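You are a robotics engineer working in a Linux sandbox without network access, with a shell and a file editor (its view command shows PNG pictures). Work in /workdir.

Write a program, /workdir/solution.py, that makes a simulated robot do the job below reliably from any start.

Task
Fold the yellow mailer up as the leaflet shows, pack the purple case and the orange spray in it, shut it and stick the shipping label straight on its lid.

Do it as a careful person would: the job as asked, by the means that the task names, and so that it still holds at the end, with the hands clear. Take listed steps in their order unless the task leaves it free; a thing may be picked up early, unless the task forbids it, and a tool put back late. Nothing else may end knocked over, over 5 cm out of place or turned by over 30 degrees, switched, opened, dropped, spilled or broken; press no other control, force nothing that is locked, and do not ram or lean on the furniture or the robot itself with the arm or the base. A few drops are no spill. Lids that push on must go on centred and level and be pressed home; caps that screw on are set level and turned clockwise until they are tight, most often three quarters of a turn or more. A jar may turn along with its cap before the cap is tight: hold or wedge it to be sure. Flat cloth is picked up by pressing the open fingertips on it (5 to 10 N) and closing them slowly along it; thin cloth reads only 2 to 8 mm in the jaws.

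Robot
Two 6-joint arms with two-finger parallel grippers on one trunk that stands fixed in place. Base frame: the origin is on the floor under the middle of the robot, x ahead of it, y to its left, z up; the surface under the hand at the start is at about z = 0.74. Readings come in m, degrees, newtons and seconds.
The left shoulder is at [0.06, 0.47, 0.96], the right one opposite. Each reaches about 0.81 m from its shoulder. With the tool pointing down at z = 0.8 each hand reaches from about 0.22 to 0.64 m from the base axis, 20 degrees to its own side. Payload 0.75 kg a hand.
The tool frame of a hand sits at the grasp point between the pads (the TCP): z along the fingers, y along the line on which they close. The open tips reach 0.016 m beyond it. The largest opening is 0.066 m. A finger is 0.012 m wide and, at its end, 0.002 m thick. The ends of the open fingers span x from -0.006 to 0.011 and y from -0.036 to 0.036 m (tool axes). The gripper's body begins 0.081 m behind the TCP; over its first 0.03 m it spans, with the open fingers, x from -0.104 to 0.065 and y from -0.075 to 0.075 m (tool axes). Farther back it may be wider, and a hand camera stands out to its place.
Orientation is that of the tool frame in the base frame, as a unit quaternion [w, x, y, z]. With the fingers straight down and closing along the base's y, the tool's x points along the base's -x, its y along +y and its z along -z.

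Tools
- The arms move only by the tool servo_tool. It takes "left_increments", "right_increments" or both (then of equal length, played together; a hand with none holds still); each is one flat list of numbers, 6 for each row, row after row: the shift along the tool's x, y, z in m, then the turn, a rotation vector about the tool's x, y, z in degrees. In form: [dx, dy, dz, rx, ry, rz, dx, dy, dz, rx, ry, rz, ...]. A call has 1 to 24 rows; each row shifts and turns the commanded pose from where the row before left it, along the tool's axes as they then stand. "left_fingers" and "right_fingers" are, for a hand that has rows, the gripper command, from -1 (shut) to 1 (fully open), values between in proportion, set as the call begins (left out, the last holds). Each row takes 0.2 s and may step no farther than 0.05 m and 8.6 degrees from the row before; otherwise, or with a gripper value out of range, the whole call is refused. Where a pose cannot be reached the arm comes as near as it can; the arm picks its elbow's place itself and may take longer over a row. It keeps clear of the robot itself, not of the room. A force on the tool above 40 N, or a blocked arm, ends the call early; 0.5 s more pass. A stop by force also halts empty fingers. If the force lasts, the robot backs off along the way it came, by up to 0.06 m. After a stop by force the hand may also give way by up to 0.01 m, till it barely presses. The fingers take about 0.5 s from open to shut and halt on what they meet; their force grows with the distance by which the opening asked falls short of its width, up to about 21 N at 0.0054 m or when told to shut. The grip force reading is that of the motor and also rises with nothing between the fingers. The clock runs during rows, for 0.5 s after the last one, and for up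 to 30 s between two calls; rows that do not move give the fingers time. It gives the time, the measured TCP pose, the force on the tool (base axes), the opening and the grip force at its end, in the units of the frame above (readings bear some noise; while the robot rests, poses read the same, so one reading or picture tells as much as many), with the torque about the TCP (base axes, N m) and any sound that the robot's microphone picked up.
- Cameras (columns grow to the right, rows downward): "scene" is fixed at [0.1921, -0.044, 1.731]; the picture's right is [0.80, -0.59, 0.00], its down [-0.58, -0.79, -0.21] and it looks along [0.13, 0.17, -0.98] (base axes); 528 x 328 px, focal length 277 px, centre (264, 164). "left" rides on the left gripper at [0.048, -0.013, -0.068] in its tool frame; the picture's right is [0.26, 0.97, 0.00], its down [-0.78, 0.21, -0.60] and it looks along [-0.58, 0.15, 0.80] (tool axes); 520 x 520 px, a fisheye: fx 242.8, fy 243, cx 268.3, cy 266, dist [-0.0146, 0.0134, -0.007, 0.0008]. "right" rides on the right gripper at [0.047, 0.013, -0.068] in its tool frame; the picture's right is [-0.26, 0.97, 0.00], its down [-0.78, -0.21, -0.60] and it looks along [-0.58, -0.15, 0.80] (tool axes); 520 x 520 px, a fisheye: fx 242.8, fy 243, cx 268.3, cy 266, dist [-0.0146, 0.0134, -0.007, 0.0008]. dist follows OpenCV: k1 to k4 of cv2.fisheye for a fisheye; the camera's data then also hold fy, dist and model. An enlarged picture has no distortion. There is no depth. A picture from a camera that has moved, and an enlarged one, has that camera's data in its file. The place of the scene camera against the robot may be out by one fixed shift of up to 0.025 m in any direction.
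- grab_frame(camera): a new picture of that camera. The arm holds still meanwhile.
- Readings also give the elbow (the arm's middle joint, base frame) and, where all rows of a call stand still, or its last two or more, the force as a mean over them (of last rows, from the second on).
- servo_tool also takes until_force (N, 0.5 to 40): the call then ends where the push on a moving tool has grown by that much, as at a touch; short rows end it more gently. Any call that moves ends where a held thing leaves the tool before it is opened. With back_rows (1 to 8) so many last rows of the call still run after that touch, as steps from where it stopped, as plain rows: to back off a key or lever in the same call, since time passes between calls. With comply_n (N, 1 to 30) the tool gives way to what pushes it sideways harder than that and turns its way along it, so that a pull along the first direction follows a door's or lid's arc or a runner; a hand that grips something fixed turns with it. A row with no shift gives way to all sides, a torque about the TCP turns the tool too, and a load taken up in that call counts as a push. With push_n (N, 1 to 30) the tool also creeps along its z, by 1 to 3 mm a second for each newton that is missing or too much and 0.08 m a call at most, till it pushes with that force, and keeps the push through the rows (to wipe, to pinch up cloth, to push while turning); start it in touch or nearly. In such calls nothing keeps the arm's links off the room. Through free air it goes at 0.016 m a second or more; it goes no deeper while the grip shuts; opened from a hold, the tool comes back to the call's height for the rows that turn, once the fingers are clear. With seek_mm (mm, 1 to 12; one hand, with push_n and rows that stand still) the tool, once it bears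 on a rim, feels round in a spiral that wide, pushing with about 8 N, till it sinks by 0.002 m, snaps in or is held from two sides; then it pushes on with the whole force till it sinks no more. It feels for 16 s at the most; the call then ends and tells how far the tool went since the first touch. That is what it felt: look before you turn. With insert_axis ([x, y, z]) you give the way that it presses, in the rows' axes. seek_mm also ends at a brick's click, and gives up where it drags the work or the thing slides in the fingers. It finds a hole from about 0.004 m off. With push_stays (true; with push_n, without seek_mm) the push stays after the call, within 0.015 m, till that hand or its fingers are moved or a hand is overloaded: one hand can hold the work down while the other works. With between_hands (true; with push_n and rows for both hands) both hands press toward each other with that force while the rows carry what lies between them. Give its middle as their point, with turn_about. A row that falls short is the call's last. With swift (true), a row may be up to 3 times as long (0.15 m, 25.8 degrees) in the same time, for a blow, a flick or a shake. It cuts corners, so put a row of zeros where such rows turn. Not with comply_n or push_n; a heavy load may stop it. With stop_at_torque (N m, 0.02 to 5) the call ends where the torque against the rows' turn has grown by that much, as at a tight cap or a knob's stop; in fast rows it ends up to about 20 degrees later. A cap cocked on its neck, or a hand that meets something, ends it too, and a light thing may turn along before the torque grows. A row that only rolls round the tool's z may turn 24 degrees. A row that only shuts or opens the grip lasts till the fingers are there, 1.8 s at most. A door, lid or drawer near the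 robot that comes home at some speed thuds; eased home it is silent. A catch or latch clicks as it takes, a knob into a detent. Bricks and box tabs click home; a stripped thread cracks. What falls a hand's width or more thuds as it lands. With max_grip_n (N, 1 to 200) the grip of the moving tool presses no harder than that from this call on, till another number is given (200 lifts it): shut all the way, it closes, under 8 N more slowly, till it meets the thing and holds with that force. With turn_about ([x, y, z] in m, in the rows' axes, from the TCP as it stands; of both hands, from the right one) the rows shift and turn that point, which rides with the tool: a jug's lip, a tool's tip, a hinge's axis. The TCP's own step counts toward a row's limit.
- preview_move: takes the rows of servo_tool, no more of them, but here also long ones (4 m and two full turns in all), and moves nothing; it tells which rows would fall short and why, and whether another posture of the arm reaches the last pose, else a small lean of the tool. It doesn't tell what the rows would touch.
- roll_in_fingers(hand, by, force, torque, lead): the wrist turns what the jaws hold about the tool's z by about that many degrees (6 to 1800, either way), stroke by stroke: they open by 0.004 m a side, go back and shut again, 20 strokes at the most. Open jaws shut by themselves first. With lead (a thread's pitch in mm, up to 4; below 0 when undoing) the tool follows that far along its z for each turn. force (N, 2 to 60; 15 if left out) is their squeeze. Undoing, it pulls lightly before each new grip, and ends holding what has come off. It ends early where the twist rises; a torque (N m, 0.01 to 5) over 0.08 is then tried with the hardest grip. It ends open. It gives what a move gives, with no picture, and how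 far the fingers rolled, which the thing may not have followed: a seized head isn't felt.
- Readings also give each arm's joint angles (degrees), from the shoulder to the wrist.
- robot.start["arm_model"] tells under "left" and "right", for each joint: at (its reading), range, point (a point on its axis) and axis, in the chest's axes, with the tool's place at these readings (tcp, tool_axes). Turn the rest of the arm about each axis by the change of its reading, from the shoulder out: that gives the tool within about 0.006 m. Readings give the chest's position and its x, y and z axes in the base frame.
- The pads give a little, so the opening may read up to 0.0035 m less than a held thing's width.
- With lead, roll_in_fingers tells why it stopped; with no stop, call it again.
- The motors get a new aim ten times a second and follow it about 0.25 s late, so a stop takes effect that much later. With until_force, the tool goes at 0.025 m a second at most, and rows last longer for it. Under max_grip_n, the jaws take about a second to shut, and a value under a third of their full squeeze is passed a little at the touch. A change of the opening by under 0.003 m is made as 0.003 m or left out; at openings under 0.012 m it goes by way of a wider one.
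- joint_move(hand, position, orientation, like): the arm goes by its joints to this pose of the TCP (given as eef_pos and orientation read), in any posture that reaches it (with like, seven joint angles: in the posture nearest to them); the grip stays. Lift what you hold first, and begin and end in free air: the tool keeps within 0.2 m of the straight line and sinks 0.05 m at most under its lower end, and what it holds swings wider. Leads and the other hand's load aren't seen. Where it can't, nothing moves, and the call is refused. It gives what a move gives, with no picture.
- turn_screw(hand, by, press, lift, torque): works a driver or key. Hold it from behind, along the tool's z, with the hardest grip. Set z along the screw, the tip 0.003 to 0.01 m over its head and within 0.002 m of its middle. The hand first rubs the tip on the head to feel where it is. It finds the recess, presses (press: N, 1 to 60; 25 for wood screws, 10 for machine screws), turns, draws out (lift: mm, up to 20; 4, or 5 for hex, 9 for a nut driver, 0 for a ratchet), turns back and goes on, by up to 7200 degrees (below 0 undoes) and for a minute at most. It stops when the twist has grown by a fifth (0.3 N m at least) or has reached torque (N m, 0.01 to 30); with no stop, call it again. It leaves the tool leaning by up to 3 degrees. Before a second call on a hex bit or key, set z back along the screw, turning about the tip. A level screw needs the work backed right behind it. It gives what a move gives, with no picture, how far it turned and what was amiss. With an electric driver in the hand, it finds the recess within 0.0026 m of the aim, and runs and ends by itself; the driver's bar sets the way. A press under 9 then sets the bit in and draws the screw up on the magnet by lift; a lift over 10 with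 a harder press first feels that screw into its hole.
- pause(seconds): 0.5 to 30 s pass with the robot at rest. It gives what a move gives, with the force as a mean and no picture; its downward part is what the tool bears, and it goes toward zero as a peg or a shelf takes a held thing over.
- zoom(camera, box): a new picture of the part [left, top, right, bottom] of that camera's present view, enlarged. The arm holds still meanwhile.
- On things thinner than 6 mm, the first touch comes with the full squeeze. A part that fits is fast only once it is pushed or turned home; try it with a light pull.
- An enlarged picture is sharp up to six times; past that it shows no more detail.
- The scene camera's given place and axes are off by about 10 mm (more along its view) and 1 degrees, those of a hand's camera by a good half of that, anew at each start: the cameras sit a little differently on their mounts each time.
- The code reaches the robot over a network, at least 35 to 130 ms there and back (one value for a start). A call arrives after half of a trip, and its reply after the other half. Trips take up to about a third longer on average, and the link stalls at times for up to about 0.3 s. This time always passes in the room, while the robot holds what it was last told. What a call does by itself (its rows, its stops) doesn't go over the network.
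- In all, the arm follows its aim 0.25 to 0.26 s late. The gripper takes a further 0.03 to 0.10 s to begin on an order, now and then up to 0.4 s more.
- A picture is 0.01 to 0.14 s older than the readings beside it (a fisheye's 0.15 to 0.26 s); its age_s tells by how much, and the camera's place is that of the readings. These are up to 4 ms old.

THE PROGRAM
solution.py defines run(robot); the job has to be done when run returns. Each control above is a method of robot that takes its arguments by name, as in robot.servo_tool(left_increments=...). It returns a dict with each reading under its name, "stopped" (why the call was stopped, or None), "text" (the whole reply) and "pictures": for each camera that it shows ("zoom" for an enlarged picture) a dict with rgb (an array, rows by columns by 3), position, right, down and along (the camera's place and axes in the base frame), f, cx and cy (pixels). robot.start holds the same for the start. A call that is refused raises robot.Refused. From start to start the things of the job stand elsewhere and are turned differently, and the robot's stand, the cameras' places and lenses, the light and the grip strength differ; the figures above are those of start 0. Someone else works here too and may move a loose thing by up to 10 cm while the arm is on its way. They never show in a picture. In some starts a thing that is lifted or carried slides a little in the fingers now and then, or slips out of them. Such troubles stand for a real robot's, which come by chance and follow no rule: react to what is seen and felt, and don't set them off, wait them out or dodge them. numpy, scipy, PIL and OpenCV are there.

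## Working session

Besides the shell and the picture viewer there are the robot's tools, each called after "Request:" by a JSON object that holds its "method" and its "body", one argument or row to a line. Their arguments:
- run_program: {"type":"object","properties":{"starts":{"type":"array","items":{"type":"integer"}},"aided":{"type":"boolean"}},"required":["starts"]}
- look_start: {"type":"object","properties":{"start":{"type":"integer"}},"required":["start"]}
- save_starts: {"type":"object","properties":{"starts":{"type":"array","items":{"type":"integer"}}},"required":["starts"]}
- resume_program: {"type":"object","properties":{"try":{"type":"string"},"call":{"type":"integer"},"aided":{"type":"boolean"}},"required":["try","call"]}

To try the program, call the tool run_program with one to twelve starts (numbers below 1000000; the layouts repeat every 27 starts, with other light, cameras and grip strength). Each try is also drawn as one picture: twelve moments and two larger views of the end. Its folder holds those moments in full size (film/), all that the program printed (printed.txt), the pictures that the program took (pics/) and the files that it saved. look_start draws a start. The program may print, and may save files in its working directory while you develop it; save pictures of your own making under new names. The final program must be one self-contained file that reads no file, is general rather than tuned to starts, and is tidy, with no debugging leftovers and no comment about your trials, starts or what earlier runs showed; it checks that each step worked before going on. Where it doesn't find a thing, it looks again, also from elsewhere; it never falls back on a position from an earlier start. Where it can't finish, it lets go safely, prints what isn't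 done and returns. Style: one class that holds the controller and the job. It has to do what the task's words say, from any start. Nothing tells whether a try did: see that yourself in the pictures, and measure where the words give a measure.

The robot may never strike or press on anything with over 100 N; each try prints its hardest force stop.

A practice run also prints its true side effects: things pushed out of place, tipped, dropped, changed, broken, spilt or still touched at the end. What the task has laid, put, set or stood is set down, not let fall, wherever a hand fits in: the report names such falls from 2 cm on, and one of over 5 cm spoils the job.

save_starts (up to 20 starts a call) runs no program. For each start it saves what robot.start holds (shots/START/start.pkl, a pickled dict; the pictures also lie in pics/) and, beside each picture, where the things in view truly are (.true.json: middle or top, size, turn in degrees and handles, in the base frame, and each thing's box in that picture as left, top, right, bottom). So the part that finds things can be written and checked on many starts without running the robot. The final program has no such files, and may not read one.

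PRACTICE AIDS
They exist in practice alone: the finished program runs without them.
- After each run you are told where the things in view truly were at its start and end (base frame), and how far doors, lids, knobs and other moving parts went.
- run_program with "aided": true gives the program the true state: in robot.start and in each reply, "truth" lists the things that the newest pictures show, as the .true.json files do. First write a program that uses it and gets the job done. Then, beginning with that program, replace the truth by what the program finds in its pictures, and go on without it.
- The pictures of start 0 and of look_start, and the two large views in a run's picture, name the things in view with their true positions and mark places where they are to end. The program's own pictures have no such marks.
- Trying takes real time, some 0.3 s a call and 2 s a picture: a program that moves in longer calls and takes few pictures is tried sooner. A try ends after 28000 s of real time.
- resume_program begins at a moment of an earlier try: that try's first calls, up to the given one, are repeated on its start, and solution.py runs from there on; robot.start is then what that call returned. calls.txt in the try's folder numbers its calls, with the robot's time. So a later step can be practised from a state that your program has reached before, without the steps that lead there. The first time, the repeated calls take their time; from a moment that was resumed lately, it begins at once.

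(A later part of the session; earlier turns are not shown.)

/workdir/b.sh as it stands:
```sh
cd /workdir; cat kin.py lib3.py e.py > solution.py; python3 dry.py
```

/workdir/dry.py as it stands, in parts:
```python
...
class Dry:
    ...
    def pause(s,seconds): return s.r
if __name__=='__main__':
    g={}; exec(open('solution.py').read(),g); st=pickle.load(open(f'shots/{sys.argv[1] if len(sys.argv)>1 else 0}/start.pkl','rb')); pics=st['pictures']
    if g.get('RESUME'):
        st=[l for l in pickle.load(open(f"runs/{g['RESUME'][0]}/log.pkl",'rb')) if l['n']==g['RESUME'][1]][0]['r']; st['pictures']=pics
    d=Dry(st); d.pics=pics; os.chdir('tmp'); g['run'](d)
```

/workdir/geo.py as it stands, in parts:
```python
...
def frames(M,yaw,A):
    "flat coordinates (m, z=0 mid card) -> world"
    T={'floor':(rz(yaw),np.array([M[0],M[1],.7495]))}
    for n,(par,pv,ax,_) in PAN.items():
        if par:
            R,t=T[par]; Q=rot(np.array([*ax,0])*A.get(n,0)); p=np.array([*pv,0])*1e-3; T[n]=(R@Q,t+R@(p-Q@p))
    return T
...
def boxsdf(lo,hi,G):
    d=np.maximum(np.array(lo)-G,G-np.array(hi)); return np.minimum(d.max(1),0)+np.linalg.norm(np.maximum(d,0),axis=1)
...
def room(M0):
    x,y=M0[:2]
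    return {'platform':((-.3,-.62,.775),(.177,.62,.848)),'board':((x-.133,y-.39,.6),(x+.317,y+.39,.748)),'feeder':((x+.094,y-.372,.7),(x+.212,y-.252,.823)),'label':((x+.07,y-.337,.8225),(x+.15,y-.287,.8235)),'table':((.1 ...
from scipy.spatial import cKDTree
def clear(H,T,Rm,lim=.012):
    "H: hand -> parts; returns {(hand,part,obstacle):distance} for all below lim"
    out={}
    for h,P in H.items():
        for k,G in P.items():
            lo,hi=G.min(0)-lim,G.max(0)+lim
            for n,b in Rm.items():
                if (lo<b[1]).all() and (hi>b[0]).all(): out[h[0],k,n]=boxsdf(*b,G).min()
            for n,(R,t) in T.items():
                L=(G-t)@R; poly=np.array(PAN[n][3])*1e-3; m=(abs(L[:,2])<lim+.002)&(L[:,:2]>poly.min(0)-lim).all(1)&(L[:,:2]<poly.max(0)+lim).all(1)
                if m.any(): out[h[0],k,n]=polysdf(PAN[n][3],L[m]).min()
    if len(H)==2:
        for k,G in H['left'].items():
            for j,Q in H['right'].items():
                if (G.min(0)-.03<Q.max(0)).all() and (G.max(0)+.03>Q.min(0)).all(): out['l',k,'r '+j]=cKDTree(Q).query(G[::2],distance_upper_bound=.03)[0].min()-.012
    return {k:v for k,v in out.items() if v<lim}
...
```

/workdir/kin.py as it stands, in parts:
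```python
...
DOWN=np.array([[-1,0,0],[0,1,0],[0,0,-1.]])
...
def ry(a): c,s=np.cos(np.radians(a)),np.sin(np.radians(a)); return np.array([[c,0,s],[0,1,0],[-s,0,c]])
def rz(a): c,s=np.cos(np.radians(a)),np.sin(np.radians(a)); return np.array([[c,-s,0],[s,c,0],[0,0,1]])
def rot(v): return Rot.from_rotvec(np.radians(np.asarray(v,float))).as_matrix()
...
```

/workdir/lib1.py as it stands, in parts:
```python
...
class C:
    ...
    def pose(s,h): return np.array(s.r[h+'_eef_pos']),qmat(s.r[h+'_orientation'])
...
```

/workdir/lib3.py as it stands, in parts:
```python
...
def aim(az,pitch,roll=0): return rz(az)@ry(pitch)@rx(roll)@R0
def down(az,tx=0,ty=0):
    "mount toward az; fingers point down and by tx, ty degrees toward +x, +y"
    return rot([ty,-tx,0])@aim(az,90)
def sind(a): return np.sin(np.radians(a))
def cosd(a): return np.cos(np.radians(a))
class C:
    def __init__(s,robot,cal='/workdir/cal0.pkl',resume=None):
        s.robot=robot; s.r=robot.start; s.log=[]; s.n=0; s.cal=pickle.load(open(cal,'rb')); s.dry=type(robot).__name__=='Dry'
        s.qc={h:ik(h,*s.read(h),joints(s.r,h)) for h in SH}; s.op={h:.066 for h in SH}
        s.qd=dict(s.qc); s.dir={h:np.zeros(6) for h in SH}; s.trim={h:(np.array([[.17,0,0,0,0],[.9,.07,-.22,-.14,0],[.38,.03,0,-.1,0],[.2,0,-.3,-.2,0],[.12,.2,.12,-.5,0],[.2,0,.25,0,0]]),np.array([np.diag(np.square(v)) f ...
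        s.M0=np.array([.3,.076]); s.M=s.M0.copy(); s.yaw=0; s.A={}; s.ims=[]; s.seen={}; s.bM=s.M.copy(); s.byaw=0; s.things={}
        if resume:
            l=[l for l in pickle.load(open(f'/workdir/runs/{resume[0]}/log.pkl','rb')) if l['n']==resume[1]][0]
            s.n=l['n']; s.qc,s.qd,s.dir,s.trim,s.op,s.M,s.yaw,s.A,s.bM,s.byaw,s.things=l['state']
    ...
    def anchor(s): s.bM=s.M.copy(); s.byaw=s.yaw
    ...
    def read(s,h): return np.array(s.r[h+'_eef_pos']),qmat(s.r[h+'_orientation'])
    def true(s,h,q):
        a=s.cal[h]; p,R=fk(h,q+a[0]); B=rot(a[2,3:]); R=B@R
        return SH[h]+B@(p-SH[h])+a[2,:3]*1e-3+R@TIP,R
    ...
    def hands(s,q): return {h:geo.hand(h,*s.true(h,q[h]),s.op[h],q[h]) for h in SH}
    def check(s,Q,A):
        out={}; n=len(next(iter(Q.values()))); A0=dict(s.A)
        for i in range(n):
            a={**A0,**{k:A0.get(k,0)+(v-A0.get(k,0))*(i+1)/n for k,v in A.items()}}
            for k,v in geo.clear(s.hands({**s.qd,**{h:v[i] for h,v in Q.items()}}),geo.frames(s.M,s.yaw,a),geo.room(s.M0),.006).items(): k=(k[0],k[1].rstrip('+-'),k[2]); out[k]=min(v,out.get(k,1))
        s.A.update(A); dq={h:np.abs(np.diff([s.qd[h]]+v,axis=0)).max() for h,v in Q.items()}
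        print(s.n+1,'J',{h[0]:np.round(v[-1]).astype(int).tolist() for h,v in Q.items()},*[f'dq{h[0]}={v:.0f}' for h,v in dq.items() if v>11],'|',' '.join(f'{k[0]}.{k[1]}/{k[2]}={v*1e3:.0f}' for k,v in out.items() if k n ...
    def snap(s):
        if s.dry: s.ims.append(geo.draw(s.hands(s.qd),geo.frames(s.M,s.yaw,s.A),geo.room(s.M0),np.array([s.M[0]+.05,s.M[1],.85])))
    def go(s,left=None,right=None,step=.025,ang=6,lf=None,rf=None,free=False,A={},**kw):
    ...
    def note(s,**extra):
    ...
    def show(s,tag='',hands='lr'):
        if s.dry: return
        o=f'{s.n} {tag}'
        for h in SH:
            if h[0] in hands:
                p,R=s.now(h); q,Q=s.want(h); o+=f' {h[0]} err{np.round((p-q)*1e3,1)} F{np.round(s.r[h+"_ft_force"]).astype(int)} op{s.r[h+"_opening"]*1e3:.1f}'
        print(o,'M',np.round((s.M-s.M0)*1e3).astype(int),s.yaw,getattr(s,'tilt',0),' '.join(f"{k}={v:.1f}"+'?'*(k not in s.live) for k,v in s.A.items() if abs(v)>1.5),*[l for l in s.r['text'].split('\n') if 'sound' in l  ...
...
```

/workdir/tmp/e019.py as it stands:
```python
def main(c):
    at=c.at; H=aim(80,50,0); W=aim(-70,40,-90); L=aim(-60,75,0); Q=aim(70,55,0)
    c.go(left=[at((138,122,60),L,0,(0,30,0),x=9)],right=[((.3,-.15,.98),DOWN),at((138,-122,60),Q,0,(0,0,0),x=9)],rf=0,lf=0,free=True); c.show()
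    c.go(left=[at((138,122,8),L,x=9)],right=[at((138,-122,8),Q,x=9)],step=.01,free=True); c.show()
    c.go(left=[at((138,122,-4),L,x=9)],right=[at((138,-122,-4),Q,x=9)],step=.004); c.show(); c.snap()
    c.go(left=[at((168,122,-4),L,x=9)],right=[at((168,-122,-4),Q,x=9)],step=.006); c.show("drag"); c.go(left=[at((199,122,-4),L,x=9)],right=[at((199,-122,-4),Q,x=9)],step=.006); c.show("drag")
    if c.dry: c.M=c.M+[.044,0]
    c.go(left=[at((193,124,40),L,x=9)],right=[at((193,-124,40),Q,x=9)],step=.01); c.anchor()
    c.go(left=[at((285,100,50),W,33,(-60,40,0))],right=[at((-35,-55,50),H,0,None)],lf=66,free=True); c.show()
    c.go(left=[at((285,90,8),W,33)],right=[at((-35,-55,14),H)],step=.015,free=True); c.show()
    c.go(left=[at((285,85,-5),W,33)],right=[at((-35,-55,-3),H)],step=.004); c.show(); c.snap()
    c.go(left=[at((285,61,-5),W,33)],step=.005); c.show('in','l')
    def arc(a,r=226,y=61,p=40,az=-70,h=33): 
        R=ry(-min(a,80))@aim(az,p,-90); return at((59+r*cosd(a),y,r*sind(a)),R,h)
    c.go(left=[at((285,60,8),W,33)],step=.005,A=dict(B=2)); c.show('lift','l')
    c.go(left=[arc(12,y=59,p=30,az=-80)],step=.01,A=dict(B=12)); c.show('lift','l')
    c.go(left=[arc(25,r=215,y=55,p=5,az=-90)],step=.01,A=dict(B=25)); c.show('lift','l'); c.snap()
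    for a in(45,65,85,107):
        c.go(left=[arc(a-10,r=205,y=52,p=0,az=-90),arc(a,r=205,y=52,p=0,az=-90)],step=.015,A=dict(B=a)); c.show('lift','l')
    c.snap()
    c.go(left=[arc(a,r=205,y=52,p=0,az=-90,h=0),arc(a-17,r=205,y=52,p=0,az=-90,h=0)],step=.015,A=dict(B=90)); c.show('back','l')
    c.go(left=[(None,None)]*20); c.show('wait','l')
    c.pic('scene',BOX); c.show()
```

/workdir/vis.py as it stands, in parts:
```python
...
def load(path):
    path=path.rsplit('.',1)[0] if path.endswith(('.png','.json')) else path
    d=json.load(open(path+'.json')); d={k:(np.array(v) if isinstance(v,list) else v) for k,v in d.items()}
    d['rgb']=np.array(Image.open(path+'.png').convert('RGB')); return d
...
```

Request:
{"method": "resume_program", "body": {
  "try": "027_start0",
  "call": 83,
  "aided": true
}}

```text
start 0: the program ran to its end; ended at 317 s after 32 calls; force stops 0; side effects: order box right side is still touched; picture: runs/028_start0/film.png
truly, at the start (base frame, m): yellow mailer middle [0.3, 0.076, 0.749], turned -90.0 degrees; purple case middle [0.306, 0.376, 0.759], turned -174.0 degrees; yellow mailer inside top [0.304, 0.076, 0.751], turned -90.0 degrees; orange spray middle [0.539, 0.348, 0.765], turned -96.0 degrees; shipping label middle [0.41, -0.236, 0.823], turned -90.0 degrees; yellow mailer right back ear middle [0.389, -0.035, 0.749], turned to 0.0 degrees (shut 90.0, open 0.0); yellow mailer right outer wall middle [0.3, -0.044, 0.749], turned to 0.0 degrees (shut 90.0, open 0.0); yellow mailer right wall top middle [0.3, -0.079, 0.749], turned to -0.0 degrees (shut 90.0, open 0.0); yellow mailer right inner wall middle [0.3, -0.113, 0.749], turned to -0.0 degrees (shut 90.0, open 0.0); yellow mailer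 back wall middle [0.391, 0.076, 0.749], turned to -0.0 degrees (shut 90.0, open 0.0); packing board middle [0.392, 0.076, 0.744], turned -90.0 degrees; yellow mailer right lid wing middle [0.48, -0.024, 0.749], turned to 0.0 degrees (shut 90.0, open 0.0); yellow mailer right front ear middle [0.211, -0.035, 0.749], turned to -0.0 degrees (shut 90.0, open 0.0); yellow mailer lid middle [0.479, 0.076, 0.749], turned to 0.0 degrees (shut 90.0, open 0.0); yellow mailer front wall middle [0.21, 0.076, 0.749], turned to 0.0 degrees (shut 90.0, open 0.0); label feeder middle [0.453, -0.236, 0.785], turned -90.0 degrees
truly, at the end (base frame, m): yellow mailer middle [0.423, 0.097, 0.749], turned -103.0 degrees; purple case middle [0.307, 0.376, 0.759], turned -174.0 degrees; yellow mailer inside top [0.427, 0.096, 0.751], turned -103.0 degrees; orange spray middle [0.54, 0.349, 0.765], turned -96.0 degrees; shipping label middle [0.411, -0.236, 0.823], turned -90.0 degrees; yellow mailer right outer wall middle [0.396, -0.02, 0.749], turned to -0.0 degrees (shut 90.0, open 0.0); yellow mailer right wall top middle [0.388, -0.054, 0.749], turned to 0.5 degrees (shut 90.0, open 0.0); yellow mailer front wall middle [0.336, 0.117, 0.75], turned to 0.6 degrees (shut 90.0, open 0.0); yellow mailer right inner wall middle [0.381, -0.088, 0.75], turned to -0.0 degrees (shut 90.0, open 0.0); yellow mailer right front ear middle [0.311, 0.008, 0.75], turned to 0.1 degrees (shut 90.0, open 0.0); yellow mailer right back ear middle [0.474, -0.029, 0.773], turned to -0.5 degrees (shut 90.0, open 0.0); yellow mailer left front ear middle [0.362, 0.225, 0.75], turned to 0.0 degrees (shut 90.0, open 0.0); packing board middle [0.393, 0.076, 0.744], turned -90.0 degrees; yellow mailer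 left outer wall middle [0.451, 0.213, 0.749], turned to 0.0 degrees (shut 90.0, open 0.0); yellow mailer back wall middle [0.5, 0.079, 0.774], turned to 52.0 degrees (shut 90.0, open 0.0); yellow mailer right lid wing middle [0.531, -0.032, 0.844], turned to -0.0 degrees (shut 90.0, open 0.0)
truly, parts that move: yellow mailer right back ear turns from 90 (shut) to 0 (open) degrees: 0 at the start, -0.6 to 0 on the way, -0.5 at the end; yellow mailer right outer wall turns from 90 (shut) to 0 (open) degrees: 0 at the start, 0 to 0.1 on the way, -0 at the end; yellow mailer right wall top turns from 90 (shut) to 0 (open) degrees: -0 at the start, -0 to 0.5 on the way, 0.5 at the end; yellow mailer right inner wall turns from 90 (shut) to 0 (open) degrees: -0 at the start, -0 to -0 on the way, -0 at the end; yellow mailer back wall turns from 90 (shut) to 0 (open) degrees: -0 at the start, -0 to 52 on the way, 52 at the end; yellow mailer right lid wing turns from 90 (shut) to 0 (open) degrees: 0 at the start, 0 to 0 on the way, -0 at the end; yellow mailer right front ear turns from 90 (shut) to 0 (open) degrees: -0 at the start, -0 to 0.2 on the way, 0.1 at the end; yellow mailer lid turns from 90 (shut) to 0 (open) degrees: 0 at the start, -1.1 to 0 on the way, -0.8 at the end
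85 H r err[ 3.1  4.9 13.5] F[-10 -13  18] op54.1 M [116  19] -12.0 0 B=52.0
87 in l err[-6.  -1.2  3.6] F[-14  14  10] op66.0 M [118  19] -12.0 0 B=52.0
88 lift l err[-0.2 -0.3 -0.4] F[-2  2 -6] op65.3 M [121  19] -13.0 0 B=52.0
89 lift l err[-0.4 -0.4 -1. ] F[-2  2 -7] op65.3 M [121  19] -13.0 0 B=52.0
90 lift l err[-0.  -0.3 -0.7] F[-2  1 -7] op65.3 M [121  19] -13.0 0 B=52.0
91 lift l err[-0.1 -1.8  2.7] F[-5  8 -1] op65.3 M [121  20] -13.0 0 B=52.0
92 lift l err[ 0.2 -0.4 -0.2] F[-7 11  1] op65.3 M [121  20] -13.0 0 B=52.0
93 lift l err[-0.3 -0.2  0.2] F[-10  11   0] op65.3 M [121  20] -13.0 0 B=52.0
94 rest l err[ 0.1 -0.5 -0. ] F[ 3 -3  4] op65.3 M [121  20] -13.0 0 B=52.0
96 fold 90 l err[-0.4 -0.8  0.4] F[-9  9  2] op0.0 M [121  20] -13.0 0 B=52.0
97 rest l err[ 0.5 -1.3  1.3] F[ 2 -2  4] op0.0 M [121  20] -13.0 0 B=52.0
98 fold 90 l err[-0.8 -0.8  1.4] F[-10   9   2] op0.0 M [121  20] -13.0 0 B=52.0
100 rest l err[1.  0.1 0.1] F[ 2 -2  4] op0.0 M [122  21] -13.0 0 B=52.0
101 fold 120 l err[ 0.2 -0.7  1.3] F[-10   9   0] op0.0 M [122  21] -13.0 0 B=52.0
102 rest l err[ 0.4 -0.   1.7] F[ 2 -2  3] op0.0 M [122  21] -13.0 0 B=52.0
103 fold 120 l err[-0.8 -1.2  0.9] F[-10   8   0] op0.0 M [122  21] -13.0 0 B=52.0
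104 rest l err[-0.  -0.1  2.1] F[ 3 -2  4] op0.0 M [122  21] -13.0 0 B=52.0
105 fold 150 l err[-0.8 -1.1  0.1] F[-10   9   4] op0.0 M [122  21] -13.0 0 B=52.0
106 rest l err[ 0.9  0.8 -0.4] F[ 3 -2  4] op0.0 M [122  21] -13.0 0 B=52.0
107 fold 150 l err[-0.6  0.6  0.7] F[-10   8   3] op0.0 M [122  21] -13.0 0 B=52.0
109 rest l err[ 0.4 -0.1  0.4] F[ 3 -2  4] op0.0 M [122  21] -13.0 0 B=52.0
110 fold 178 l err[ 0.1 -1.5  1.8] F[-10   8   4] op0.0 M [122  21] -13.0 0 B=52.0
111 rest l err[-0.1  1.   0.4] F[2 0 4] op0.0 M [122  21] -13.0 0 B=52.0
112 fold 183 l err[ 0.1 -0.8  4.5] F[-12  12   9] op0.0 M [122  21] -13.0 0 B=52.0
114 rest l err[-0.4  0.4 -1. ] F[ 2 -1  4] op0.0 M [123  20] -13.0 0 B=52.0
115 30s l err[-3.1  2.6 -4.8] F[-1  2  2] op0.0 M [123  21] -13.0 0 B=52.0
```

```bash
cd /workdir && cat > e.py <<'E'
RESUME=('028_start0',85)
def main(c):
    at=c.at; y=-24; W=down(90,7,0); c.anchor()
    arc=lambda a,r,h=33,dx=0: at((dx-59-r*cosd(a),y,1.5+r*sind(a)),W,h)
    c.go(left=[at((-132,y,12),W,33)],free=True,step=.01); c.go(left=[at((-132,y,-2),W,33),at((-118,y,-2),W,33)],step=.004); c.show('in','l')
    for a in(12,25,40,55,70,90):
        c.go(left=[arc(b,57,dx=14*min(1,b/30)) for b in(a-7,a)],step=.004,A=dict(F=a)); c.show('lift','l')
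    c.anchor()
    if not c.dry and c.A['F']<60: return
    c.go(left=[arc(a,52) for a in(80,60,40,20)],step=.01,A=dict(F=35)); c.show('rest','l')
    y=20; c.go(left=[arc(20,52,0)],lf=0)
    W=down(90,0,0)
    for top,wait in((90,0),(90,30),(120,0),(120,0),(150,0),(150,30),(178,0),(183,20)):
        c.go(left=[arc(a,50,-3) for a in np.linspace(35,top,8)],step=.015,A=dict(F=top)); c.show(f'fold {top}','')
        if wait: c.r=c.robot.pause(seconds=wait); c.note()
        c.go(left=[arc(a,50,-3) for a in np.linspace(top,25,8)],step=.015,A=dict(F=50)); c.show('rest','')
    c.r=c.robot.pause(seconds=30); c.note(); c.show('30s','l')
E
sh b.sh | grep -v '| $' | cut -c1-150 | grep -E 'plat|ERR|r |feed|label'; sh b.sh | tail -1
```

```text
92 J {'l': [-51, 35, 85, 3, 54, -134]} | l.cam/r mount=5
114 J {'l': [-51, 29, 105, -2, 45, -131]} | 
```

Request:
{"method": "resume_program", "body": {
  "try": "028_start0",
  "call": 85,
  "aided": true
}}

```text
start 0: the program ran to its end; ended at 157 s after 8 calls; force stops 0; side effects: order box right side is still touched; picture: runs/029_start0/film.png
truly, at the start (base frame, m): yellow mailer middle [0.3, 0.076, 0.749], turned -90.0 degrees; purple case middle [0.306, 0.376, 0.759], turned -174.0 degrees; yellow mailer inside top [0.304, 0.076, 0.751], turned -90.0 degrees; orange spray middle [0.539, 0.348, 0.765], turned -96.0 degrees; shipping label middle [0.41, -0.236, 0.823], turned -90.0 degrees; yellow mailer right back ear middle [0.389, -0.035, 0.749], turned to 0.0 degrees (shut 90.0, open 0.0); yellow mailer right outer wall middle [0.3, -0.044, 0.749], turned to 0.0 degrees (shut 90.0, open 0.0); yellow mailer right wall top middle [0.3, -0.079, 0.749], turned to -0.0 degrees (shut 90.0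, open 0.0); yellow mailer right inner wall middle [0.3, -0.113, 0.749], turned to -0.0 degrees (shut 90.0, open 0.0); yellow mailer back wall middle [0.391, 0.076, 0.749], turned to -0.0 degrees (shut 90.0, open 0.0); packing board middle [0.392, 0.076, 0.744], turned -90.0 degrees; yellow mailer right lid wing middle [0.48, -0.024, 0.749], turned to 0.0 degrees (shut 90.0, open 0.0); yellow mailer right front ear middle [0.211, -0.035, 0.749], turned to -0.0 degrees (shut 90.0, open 0.0); yellow mailer lid middle [0.479, 0.076, 0.749], turned to 0.0 degrees (shut 90.0, open 0.0); yellow mailer front wall middle [0.21, 0.076, 0.749], turned to 0.0 degrees (shut 90.0, open 0.0); label feeder middle [0.453, -0.236, 0.785], turned -90.0 degrees
truly, at the end (base frame, m): yellow mailer middle [0.424, 0.095, 0.749], turned -104.0 degrees; purple case middle [0.306, 0.376, 0.759], turned -174.0 degrees; yellow mailer inside top [0.428, 0.094, 0.751], turned -104.0 degrees; orange spray middle [0.539, 0.349, 0.765], turned -96.0 degrees; shipping label middle [0.41, -0.236, 0.823], turned -90.0 degrees; yellow mailer right outer wall middle [0.395, -0.022, 0.749], turned to -0.0 degrees (shut 90.0, open 0.0); yellow mailer right wall top middle [0.387, -0.056, 0.749], turned to 0.4 degrees (shut 90.0, open 0.0); yellow mailer right inner wall middle [0.379, -0.089, 0.75], turned to -0.0 degrees (shut 90.0, open 0.0); packing board middle [0.392, 0.076, 0.744], turned -90.0 degrees; yellow mailer right front ear middle [0.311, 0.008, 0.75], turned to 0.3 degrees (shut 90.0, open 0.0); yellow mailer right back ear middle [0.473, -0.032, 0.773], turned to -0.6 degrees (shut 90.0, open 0.0); yellow mailer front wall middle [0.336, 0.116, 0.75], turned to 0.5 degrees (shut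 90.0, open 0.0); yellow mailer back wall middle [0.5, 0.076, 0.774], turned to 51.9 degrees (shut 90.0, open 0.0); yellow mailer lid middle [0.554, 0.063, 0.844], turned to -0.8 degrees (shut 90.0, open 0.0); yellow mailer left outer wall middle [0.452, 0.211, 0.75], turned to 0.0 degrees (shut 90.0, open 0.0); yellow mailer right lid wing middle [0.53, -0.035, 0.844], turned to -0.0 degrees (shut 90.0, open 0.0)
truly, parts that move: yellow mailer right back ear turns from 90 (shut) to 0 (open) degrees: 0 at the start, -0.6 to 0 on the way, -0.6 at the end; yellow mailer right outer wall turns from 90 (shut) to 0 (open) degrees: 0 at the start, 0 to 0 on the way, -0 at the end; yellow mailer right wall top turns from 90 (shut) to 0 (open) degrees: -0 at the start, -0 to 0.4 on the way, 0.4 at the end; yellow mailer right inner wall turns from 90 (shut) to 0 (open) degrees: -0 at the start, -0 to -0 on the way, -0 at the end; yellow mailer back wall turns from 90 (shut) to 0 (open) degrees: -0 at the start, -0 to 52 on the way, 51.9 at the end; yellow mailer right lid wing turns from 90 (shut) to 0 (open) degrees: 0 at the start, 0 to 0 on the way, -0 at the end; yellow mailer right front ear turns from 90 (shut) to 0 (open) degrees: -0 at the start, -0 to 0.3 on the way, 0.3 at the end; yellow mailer lid turns from 90 (shut) to 0 (open) degrees: 0 at the start, -0.8 to 0 on the way, -0.8 at the end
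87 in l err[-2.9 -1.3  2.7] F[-11  12   7] op66.0 M [117  20] -12.0 0 B=52.0
88 lift l err[-0.2  0.5  0.3] F[-3  1 -7] op65.3 M [123  18] -14.0 0 B=51.9
89 lift l err[ 0.2  0.  -0.2] F[-1  2 -6] op65.3 M [123  18] -14.0 0 B=51.9
90 lift l err[-0.9 -0.3 -0.8] F[-1  1 -7] op65.3 M [124  18] -14.0 0 B=51.9
91 lift l err[-0.2 -1.4  1.6] F[-7  8 -1] op65.3 M [124  18] -14.0 0 B=51.9
92 lift l err[-0.7 -0.8  0. ] F[-10  11   1] op65.3 M [124  18] -14.0 0 B=51.9
93 lift l err[-0.3 -0.7  0.9] F[-10  11   1] op65.3 M [124  19] -14.0 0 B=51.9
```

```bash
cd /workdir
python3 - <<'E'
s=open('geo.py').read()
s=s.replace("def clear(H,T,Rm,lim=.012):","def clear(H,T,Rm,lim=.012,things={}):")
s=s.replace("            for n,(R,t) in T.items():\n                L=(G-t)@R;","""            for n in('purple case','orange spray'):
                if n in things: t=things[n]; sz=np.array(t['size'])/2; out[h[0],k,n[7:]]=boxsdf(-sz,sz,(G-t['centre'])@rz(t['yaw'])).min()
            for n,(R,t) in T.items():
                L=(G-t)@R;""")
s=s.replace("T={'floor':(rz(yaw),np.array([M[0],M[1],.7495]))}","""R=rz(yaw); t=np.array([M[0],M[1],.7495])
    for k,ax,pv in(('pitch',(0,-1,0),(-.059,0,0)),('rollL',(-1,0,0),(0,.088,0)),('rollR',(1,0,0),(0,-.088,0))):
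        Q=rot(np.array(ax)*A.get(k,0)); t=t+R@(pv-Q@pv); R=R@Q
    T={'floor':(R,t)}""")
open('geo.py','w').write(s)
s=open('lib3.py').read()
s=s.replace("geo.room(s.M0),.006)","geo.room(s.M0),.006,s.things)")
s=s.replace("s.M0=np.array([.3,.076]); s.M=s.M0.copy();","s.M0=np.array([.3,.076] if resume else [t for t in s.r['truth'] if t['name']=='yellow mailer'][0]['centre'][:2]); s.M=s.M0.copy();")
s=s.replace("s.byaw=0; s.things={}","s.byaw=0; s.things={t['name']:t for t in s.r['truth']}")
s=s.replace("""            for k,v in geo.clear(s.hands({**s.qd,**{h:v[i] for h,v in Q.items()}}),geo.frames(s.M,s.yaw,a)""","""            for k,v in geo.clear(s.hands({**s.qd,**{h:v[i] for h,v in Q.items()}}),geo.frames(s.M+np.array(A.get('dM',(0,0)))*1e-3*(i+1)/n,s.yaw,a)""")
s=s.replace("for k,v in A.items()}}","for k,v in A.items() if k!='dM'}}")
s=s.replace("s.A.update(A); dq","s.A.update(A); s.M=s.M+np.array(s.A.pop('dM',(0,0)))*1e-3; dq")
open('lib3.py','w').write(s)
s=open('dry.py').read()
s=s.replace("pics=st['pictures']\n","pics=st['pictures']\n    import json,glob; st['truth']=sum((json.load(open(f))['things'] for f in sorted(glob.glob(f'shots/{sys.argv[1] if len(sys.argv)>1 else 0}/pics/*.true.json'))),[])\n")
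open('dry.py','w').write(s)
E
cat > b.sh <<'E'
cd /workdir; cat kin.py lib3.py e.py > solution.py; python3 dry.py $1
E
cat > e.py <<'E'
def push(c):
    at=c.at; L=aim(-60,75,0); Q=aim(70,52,0)
    c.go(left=[at((138,122,60),L,0,(0,30,0),x=9)],right=[((.3,-.15,.98),DOWN),at((138,-122,60),Q,0,(0,0,0),x=9)],rf=0,lf=0,free=True)
    c.go(left=[at((138,122,8),L,x=9)],right=[at((138,-122,8),Q,x=9)],step=.01,free=True)
    c.go(left=[at((138,122,-4),L,x=9)],right=[at((138,-122,-4),Q,x=9)],step=.004)
    c.go(left=[at((201,122,-4),L,x=9)],right=[at((201,-122,-4),Q,x=9)],step=.006,A=dict(dM=(46,0))); c.show("drag")
    c.go(left=[at((195,124,40),L,x=9)],right=[at((195,-124,40),Q,x=9)],step=.01); c.anchor()
def chain(c,a,r,x0=59,h=0,y=48,dx=0,p=0,az=-90): return c.at((x0+dx+r*cosd(a),y,1.5+r*sind(a)),ry(-a)@aim(az,p,90),h)
def scoop(c):
    at=c.at; H=aim(80,50,0); W=aim(-70,40,90)
    c.go(left=[at((285,100,50),W,-33,(-60,40,-150))],right=[at((-20,-55,50),H,0,None)],lf=66,free=True)
    c.go(left=[at((285,90,8),W,-33)],right=[at((-20,-55,14),H)],step=.015,free=True)
    c.go(left=[at((285,85,-5),W,-33)],right=[at((-20,-55,-5),H)],step=.004); c.show(); c.snap()
    c.go(left=[at((285,59,-5),W,-33)],step=.005); c.show('in','l')
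    c.go(left=[at((285,58,8),W,-33),chain(c,12,224,h=-33,y=56,p=30,az=-80)],step=.008,A=dict(B=12))
    c.go(left=[chain(c,27,205,h=-33,p=0,az=-75)],step=.01,A=dict(B=27)); c.show('lift','l')
    c.go(left=[chain(c,27,205,h=-2,az=-75)],step=.01,lf=4); c.go(left=[chain(c,27,205,az=-75)]*3,lf=0); c.show('grip','l')
def prefold(c):
    at=c.at; dx=390-c.bM[0]*1e3; H=aim(65,50,0)
    c.go(right=[at((-20,-55,40),aim(80,50))],step=.01)
    c.go(left=[chain(c,18,323,-59,az=-75),chain(c,20,323,-59,dx=dx,az=-75)],right=[at((dx-85,-50,50),H)],step=.01,A=dict(B=0,pitch=20,F=20,dM=(dx,0))); c.show('drag')
    c.bM=c.bM+[dx*1e-3,0]
    c.go(right=[at((-82,-50,20),H)],step=.01,free=True); c.go(right=[at((-82,-50,-7),H)],step=.005); c.show('H')
    for a in(45,70):
        c.go(left=[chain(c,b,325,-59,az=-75) for b in np.linspace(a-20,a,4)],step=.02,A=dict(pitch=a,F=a)); c.show('pre','l')
    c.snap()
    c.go(left=[chain(c,b,323,-59,az=-75) for b in(60,50,40,33)],step=.02,A=dict(pitch=33,F=33)); c.show('pre','l')
    c.go(right=[at((-82,-50,30),H),at((-100,-130,70),H)],step=.015)
    c.go(left=[chain(c,18,323,-59,az=-75)],step=.02,A=dict(pitch=18)); c.show('low','l')
def back(c):
    at=c.at; G=aim(90,47)
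    c.go(right=[at((-26,-128,45),G)],rf=54,free=True)
    c.go(right=[at((-26,-128,-7),G)],left=[chain(c,28,205,az=-75)],step=.005,A=dict(pitch=0,B=28)); c.show('H'); c.anchor()
    c.go(left=[chain(c,b,205,h=-8) for b in np.linspace(35,158,13)],lf=16,step=.025,ang=8,A=dict(B=155)); c.show('fold','l'); c.snap()
    c.go(left=[chain(c,b,205,h=-8) for b in np.linspace(150,100,6)],step=.025,ang=8,A=dict(B=98)); c.show('back','l')
    c.go(left=[chain(c,85,205)],lf=66,A=dict(B=85)); c.show('back','l')
    c.go(left=[chain(c,85,205,y=150)]); c.show('free','l')
def main(c):
    push(c); scoop(c); prefold(c); back(c)
E
sh b.sh
```

```text
1 J {'l': [-32, 26, 103, -14, 38, 35], 'r': [42, 35, 94, 47, 26, -65]} | 
3 J {'l': [-32, 32, 104, -16, 31, 37], 'r': [42, 41, 94, 60, 22, -79]} | 
4 J {'l': [-32, 34, 104, -16, 29, 38], 'r': [42, 43, 93, 63, 21, -82]} | l.f/board=-4 l.f/Lw=1 r.f/board=-4 r.f/Rw=3 l.f/table=4 r.f/table=4
5 J {'l': [-28, 41, 89, -15, 37, 40], 'r': [37, 50, 78, 49, 29, -70]} | r.f/Rw=-1
6 J {'l': [-28, 35, 90, -14, 42, 39], 'r': [37, 44, 81, 44, 31, -65]} | 
ERR unreachable left [0.635  0.1549 0.8233] [ -16.7668   50.4437   65.723   -59.6509   45.3475 -179.2872]
```

```bash
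cd /workdir && python3 - <<'E'
s=open('e.py').read()
s=s.replace("p=0,az=-90): return","p=0,az=-90,roll=None): return").replace("ry(-a)@aim(az,p,90),h)","ry(-(a if roll is None else roll))@aim(az,p,-90),h)")
s=s.replace("aim(-70,40,90)","aim(-70,40,-90)").replace("-33","33").replace("(-60,40,-150)","(-60,40,0)").replace("h=-2,","h=2,")
s=s.replace("""    c.go(left=[chain(c,b,205,h=-8) for b in np.linspace(35,158,13)],lf=16""","""    arc=lambda b,h=33,**k: chain(c,b,205,h=h,y=52,roll=min(b,100),**k)
    c.go(left=[arc(b) for b in np.linspace(35,158,13)],lf=66""").replace("chain(c,b,205,h=-8)","arc(b)")
open('e.py','w').write(s)
E
sh b.sh
```

```text
1 J {'l': [-32, 26, 103, -14, 38, 35], 'r': [42, 35, 94, 47, 26, -65]} | 
3 J {'l': [-32, 32, 104, -16, 31, 37], 'r': [42, 41, 94, 60, 22, -79]} | 
4 J {'l': [-32, 34, 104, -16, 29, 38], 'r': [42, 43, 93, 63, 21, -82]} | l.f/board=-4 l.f/Lw=1 r.f/board=-4 r.f/Rw=3 l.f/table=4 r.f/table=4
5 J {'l': [-28, 41, 89, -15, 37, 40], 'r': [37, 50, 78, 49, 29, -70]} | r.f/Rw=-1
6 J {'l': [-28, 35, 90, -14, 42, 39], 'r': [37, 44, 81, 44, 31, -65]} | 
7 J {'l': [-15, 53, 63, -62, 46, 0], 'r': [55, 34, 100, 62, 20, -78]} | 
8 J {'l': [-16, 58, 62, -65, 43, 3], 'r': [55, 39, 100, 77, 18, -93]} | 
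9 J {'l': [-17, 60, 60, -65, 42, 4], 'r': [55, 41, 99, 84, 18, -101]} | r.f/floor=-1 l.f/board=-0 r.f/board=-9 l.f/table=1 r.f/table=-1
10 J {'l': [-19, 62, 56, -63, 41, 0]} | l.f/tuck=-1
11 J {'l': [-17, 55, 67, -84, 47, 34]} | 
12 J {'l': [-15, 57, 82, -120, 76, 80]} | l.f/Lw=6 l.body/Lw=5
13 J {'l': [-15, 63, 75, -120, 76, 79]} | l.f/Lw=4 l.wrist/spray=-9 l.cam/Lw=-1
14 J {'l': [-15, 63, 75, -120, 76, 79]} | 
15 J {'r': [55, 35, 100, 66, 19, -82]} | 
16 J {'l': [-13, 67, 60, -115, 70, 62], 'r': [62, 32, 104, 22, 6, -21]} dqr=40 | l.f/lid=-0 l.f/Lw=-1 l.rail/Lw=6
17 J {'r': [62, 36, 104, 83, 4, -83]} dqr=26 | 
18 J {'r': [62, 40, 103, 151, 5, -150]} dqr=18 | r.f/F=-1 r.f/board=-11 r.f/table=-3
19 J {'l': [-15, 44, 87, -119, 77, 90]} | 
20 J {'l': [-19, 23, 112, -121, 82, 119]} | r.rail/Ro=-1 r.rail/Rt=4
21 J {'l': [-14, 55, 74, -118, 74, 77]} | l.f/lid=5
22 J {'r': [58, 19, 123, 113, 6, -116]} dqr=43 | 
ERR unreachable left [0.6414 0.1249 0.8504] [ -14.1366   67.8668   57.6935 -111.8265   70.5579   59.0167]
```

```bash
cd /workdir && ls && cat e.py && cat b.sh
```

```text
__pycache__
b.sh
cal0.pkl
dry.py
e.py
geo.py
kin.py
lib0.py
lib1.py
lib2.py
lib3.py
pics
pv.py
runs
shots
solution.py
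start0
tmp
tools.py
vis.py
def push(c):
    at=c.at; L=aim(-60,75,0); Q=aim(70,52,0)
    c.go(left=[at((138,122,60),L,0,(0,30,0),x=9)],right=[((.3,-.15,.98),DOWN),at((138,-122,60),Q,0,(0,0,0),x=9)],rf=0,lf=0,free=True)
    c.go(left=[at((138,122,8),L,x=9)],right=[at((138,-122,8),Q,x=9)],step=.01,free=True)
    c.go(left=[at((138,122,-4),L,x=9)],right=[at((138,-122,-4),Q,x=9)],step=.004)
    c.go(left=[at((201,122,-4),L,x=9)],right=[at((201,-122,-4),Q,x=9)],step=.006,A=dict(dM=(46,0))); c.show("drag")
    c.go(left=[at((195,124,40),L,x=9)],right=[at((195,-124,40),Q,x=9)],step=.01); c.anchor()
def chain(c,a,r,x0=59,h=0,y=48,dx=0,p=0,az=-90,roll=None): return c.at((x0+dx+r*cosd(a),y,1.5+r*sind(a)),ry(-(a if roll is None else roll))@aim(az,p,-90),h)
def scoop(c):
    at=c.at; H=aim(80,50,0); W=aim(-70,40,-90)
    c.go(left=[at((285,100,50),W,33,(-60,40,0))],right=[at((-20,-55,50),H,0,None)],lf=66,free=True)
    c.go(left=[at((285,90,8),W,33)],right=[at((-20,-55,14),H)],step=.015,free=True)
    c.go(left=[at((285,85,-5),W,33)],right=[at((-20,-55,-5),H)],step=.004); c.show(); c.snap()
    c.go(left=[at((285,59,-5),W,33)],step=.005); c.show('in','l')
    c.go(left=[at((285,58,8),W,33),chain(c,12,224,h=33,y=56,p=30,az=-80)],step=.008,A=dict(B=12))
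    c.go(left=[chain(c,27,205,h=33,p=0,az=-75)],step=.01,A=dict(B=27)); c.show('lift','l')
    c.go(left=[chain(c,27,205,h=2,az=-75)],step=.01,lf=4); c.go(left=[chain(c,27,205,az=-75)]*3,lf=0); c.show('grip','l')
def prefold(c):
    at=c.at; dx=390-c.bM[0]*1e3; H=aim(65,50,0)
    c.go(right=[at((-20,-55,40),aim(80,50))],step=.01)
    c.go(left=[chain(c,18,323,-59,az=-75),chain(c,20,323,-59,dx=dx,az=-75)],right=[at((dx-85,-50,50),H)],step=.01,A=dict(B=0,pitch=20,F=20,dM=(dx,0))); c.show('drag')
    c.bM=c.bM+[dx*1e-3,0]
    c.go(right=[at((-82,-50,20),H)],step=.01,free=True); c.go(right=[at((-82,-50,-7),H)],step=.005); c.show('H')
    for a in(45,70):
        c.go(left=[chain(c,b,325,-59,az=-75) for b in np.linspace(a-20,a,4)],step=.02,A=dict(pitch=a,F=a)); c.show('pre','l')
    c.snap()
    c.go(left=[chain(c,b,323,-59,az=-75) for b in(60,50,40,33)],step=.02,A=dict(pitch=33,F=33)); c.show('pre','l')
    c.go(right=[at((-82,-50,30),H),at((-100,-130,70),H)],step=.015)
    c.go(left=[chain(c,18,323,-59,az=-75)],step=.02,A=dict(pitch=18)); c.show('low','l')
def back(c):
    at=c.at; G=aim(90,47)
    c.go(right=[at((-26,-128,45),G)],rf=54,free=True)
    c.go(right=[at((-26,-128,-7),G)],left=[chain(c,28,205,az=-75)],step=.005,A=dict(pitch=0,B=28)); c.show('H'); c.anchor()
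    arc=lambda b,h=33,**k: chain(c,b,205,h=h,y=52,roll=min(b,100),**k)
    c.go(left=[arc(b) for b in np.linspace(35,158,13)],lf=66,step=.025,ang=8,A=dict(B=155)); c.show('fold','l'); c.snap()
    c.go(left=[arc(b) for b in np.linspace(150,100,6)],step=.025,ang=8,A=dict(B=98)); c.show('back','l')
    c.go(left=[chain(c,85,205)],lf=66,A=dict(B=85)); c.show('back','l')
    c.go(left=[chain(c,85,205,y=150)]); c.show('free','l')
def main(c):
    push(c); scoop(c); prefold(c); back(c)
cd /workdir; cat kin.py lib3.py e.py > solution.py; python3 dry.py $1
```

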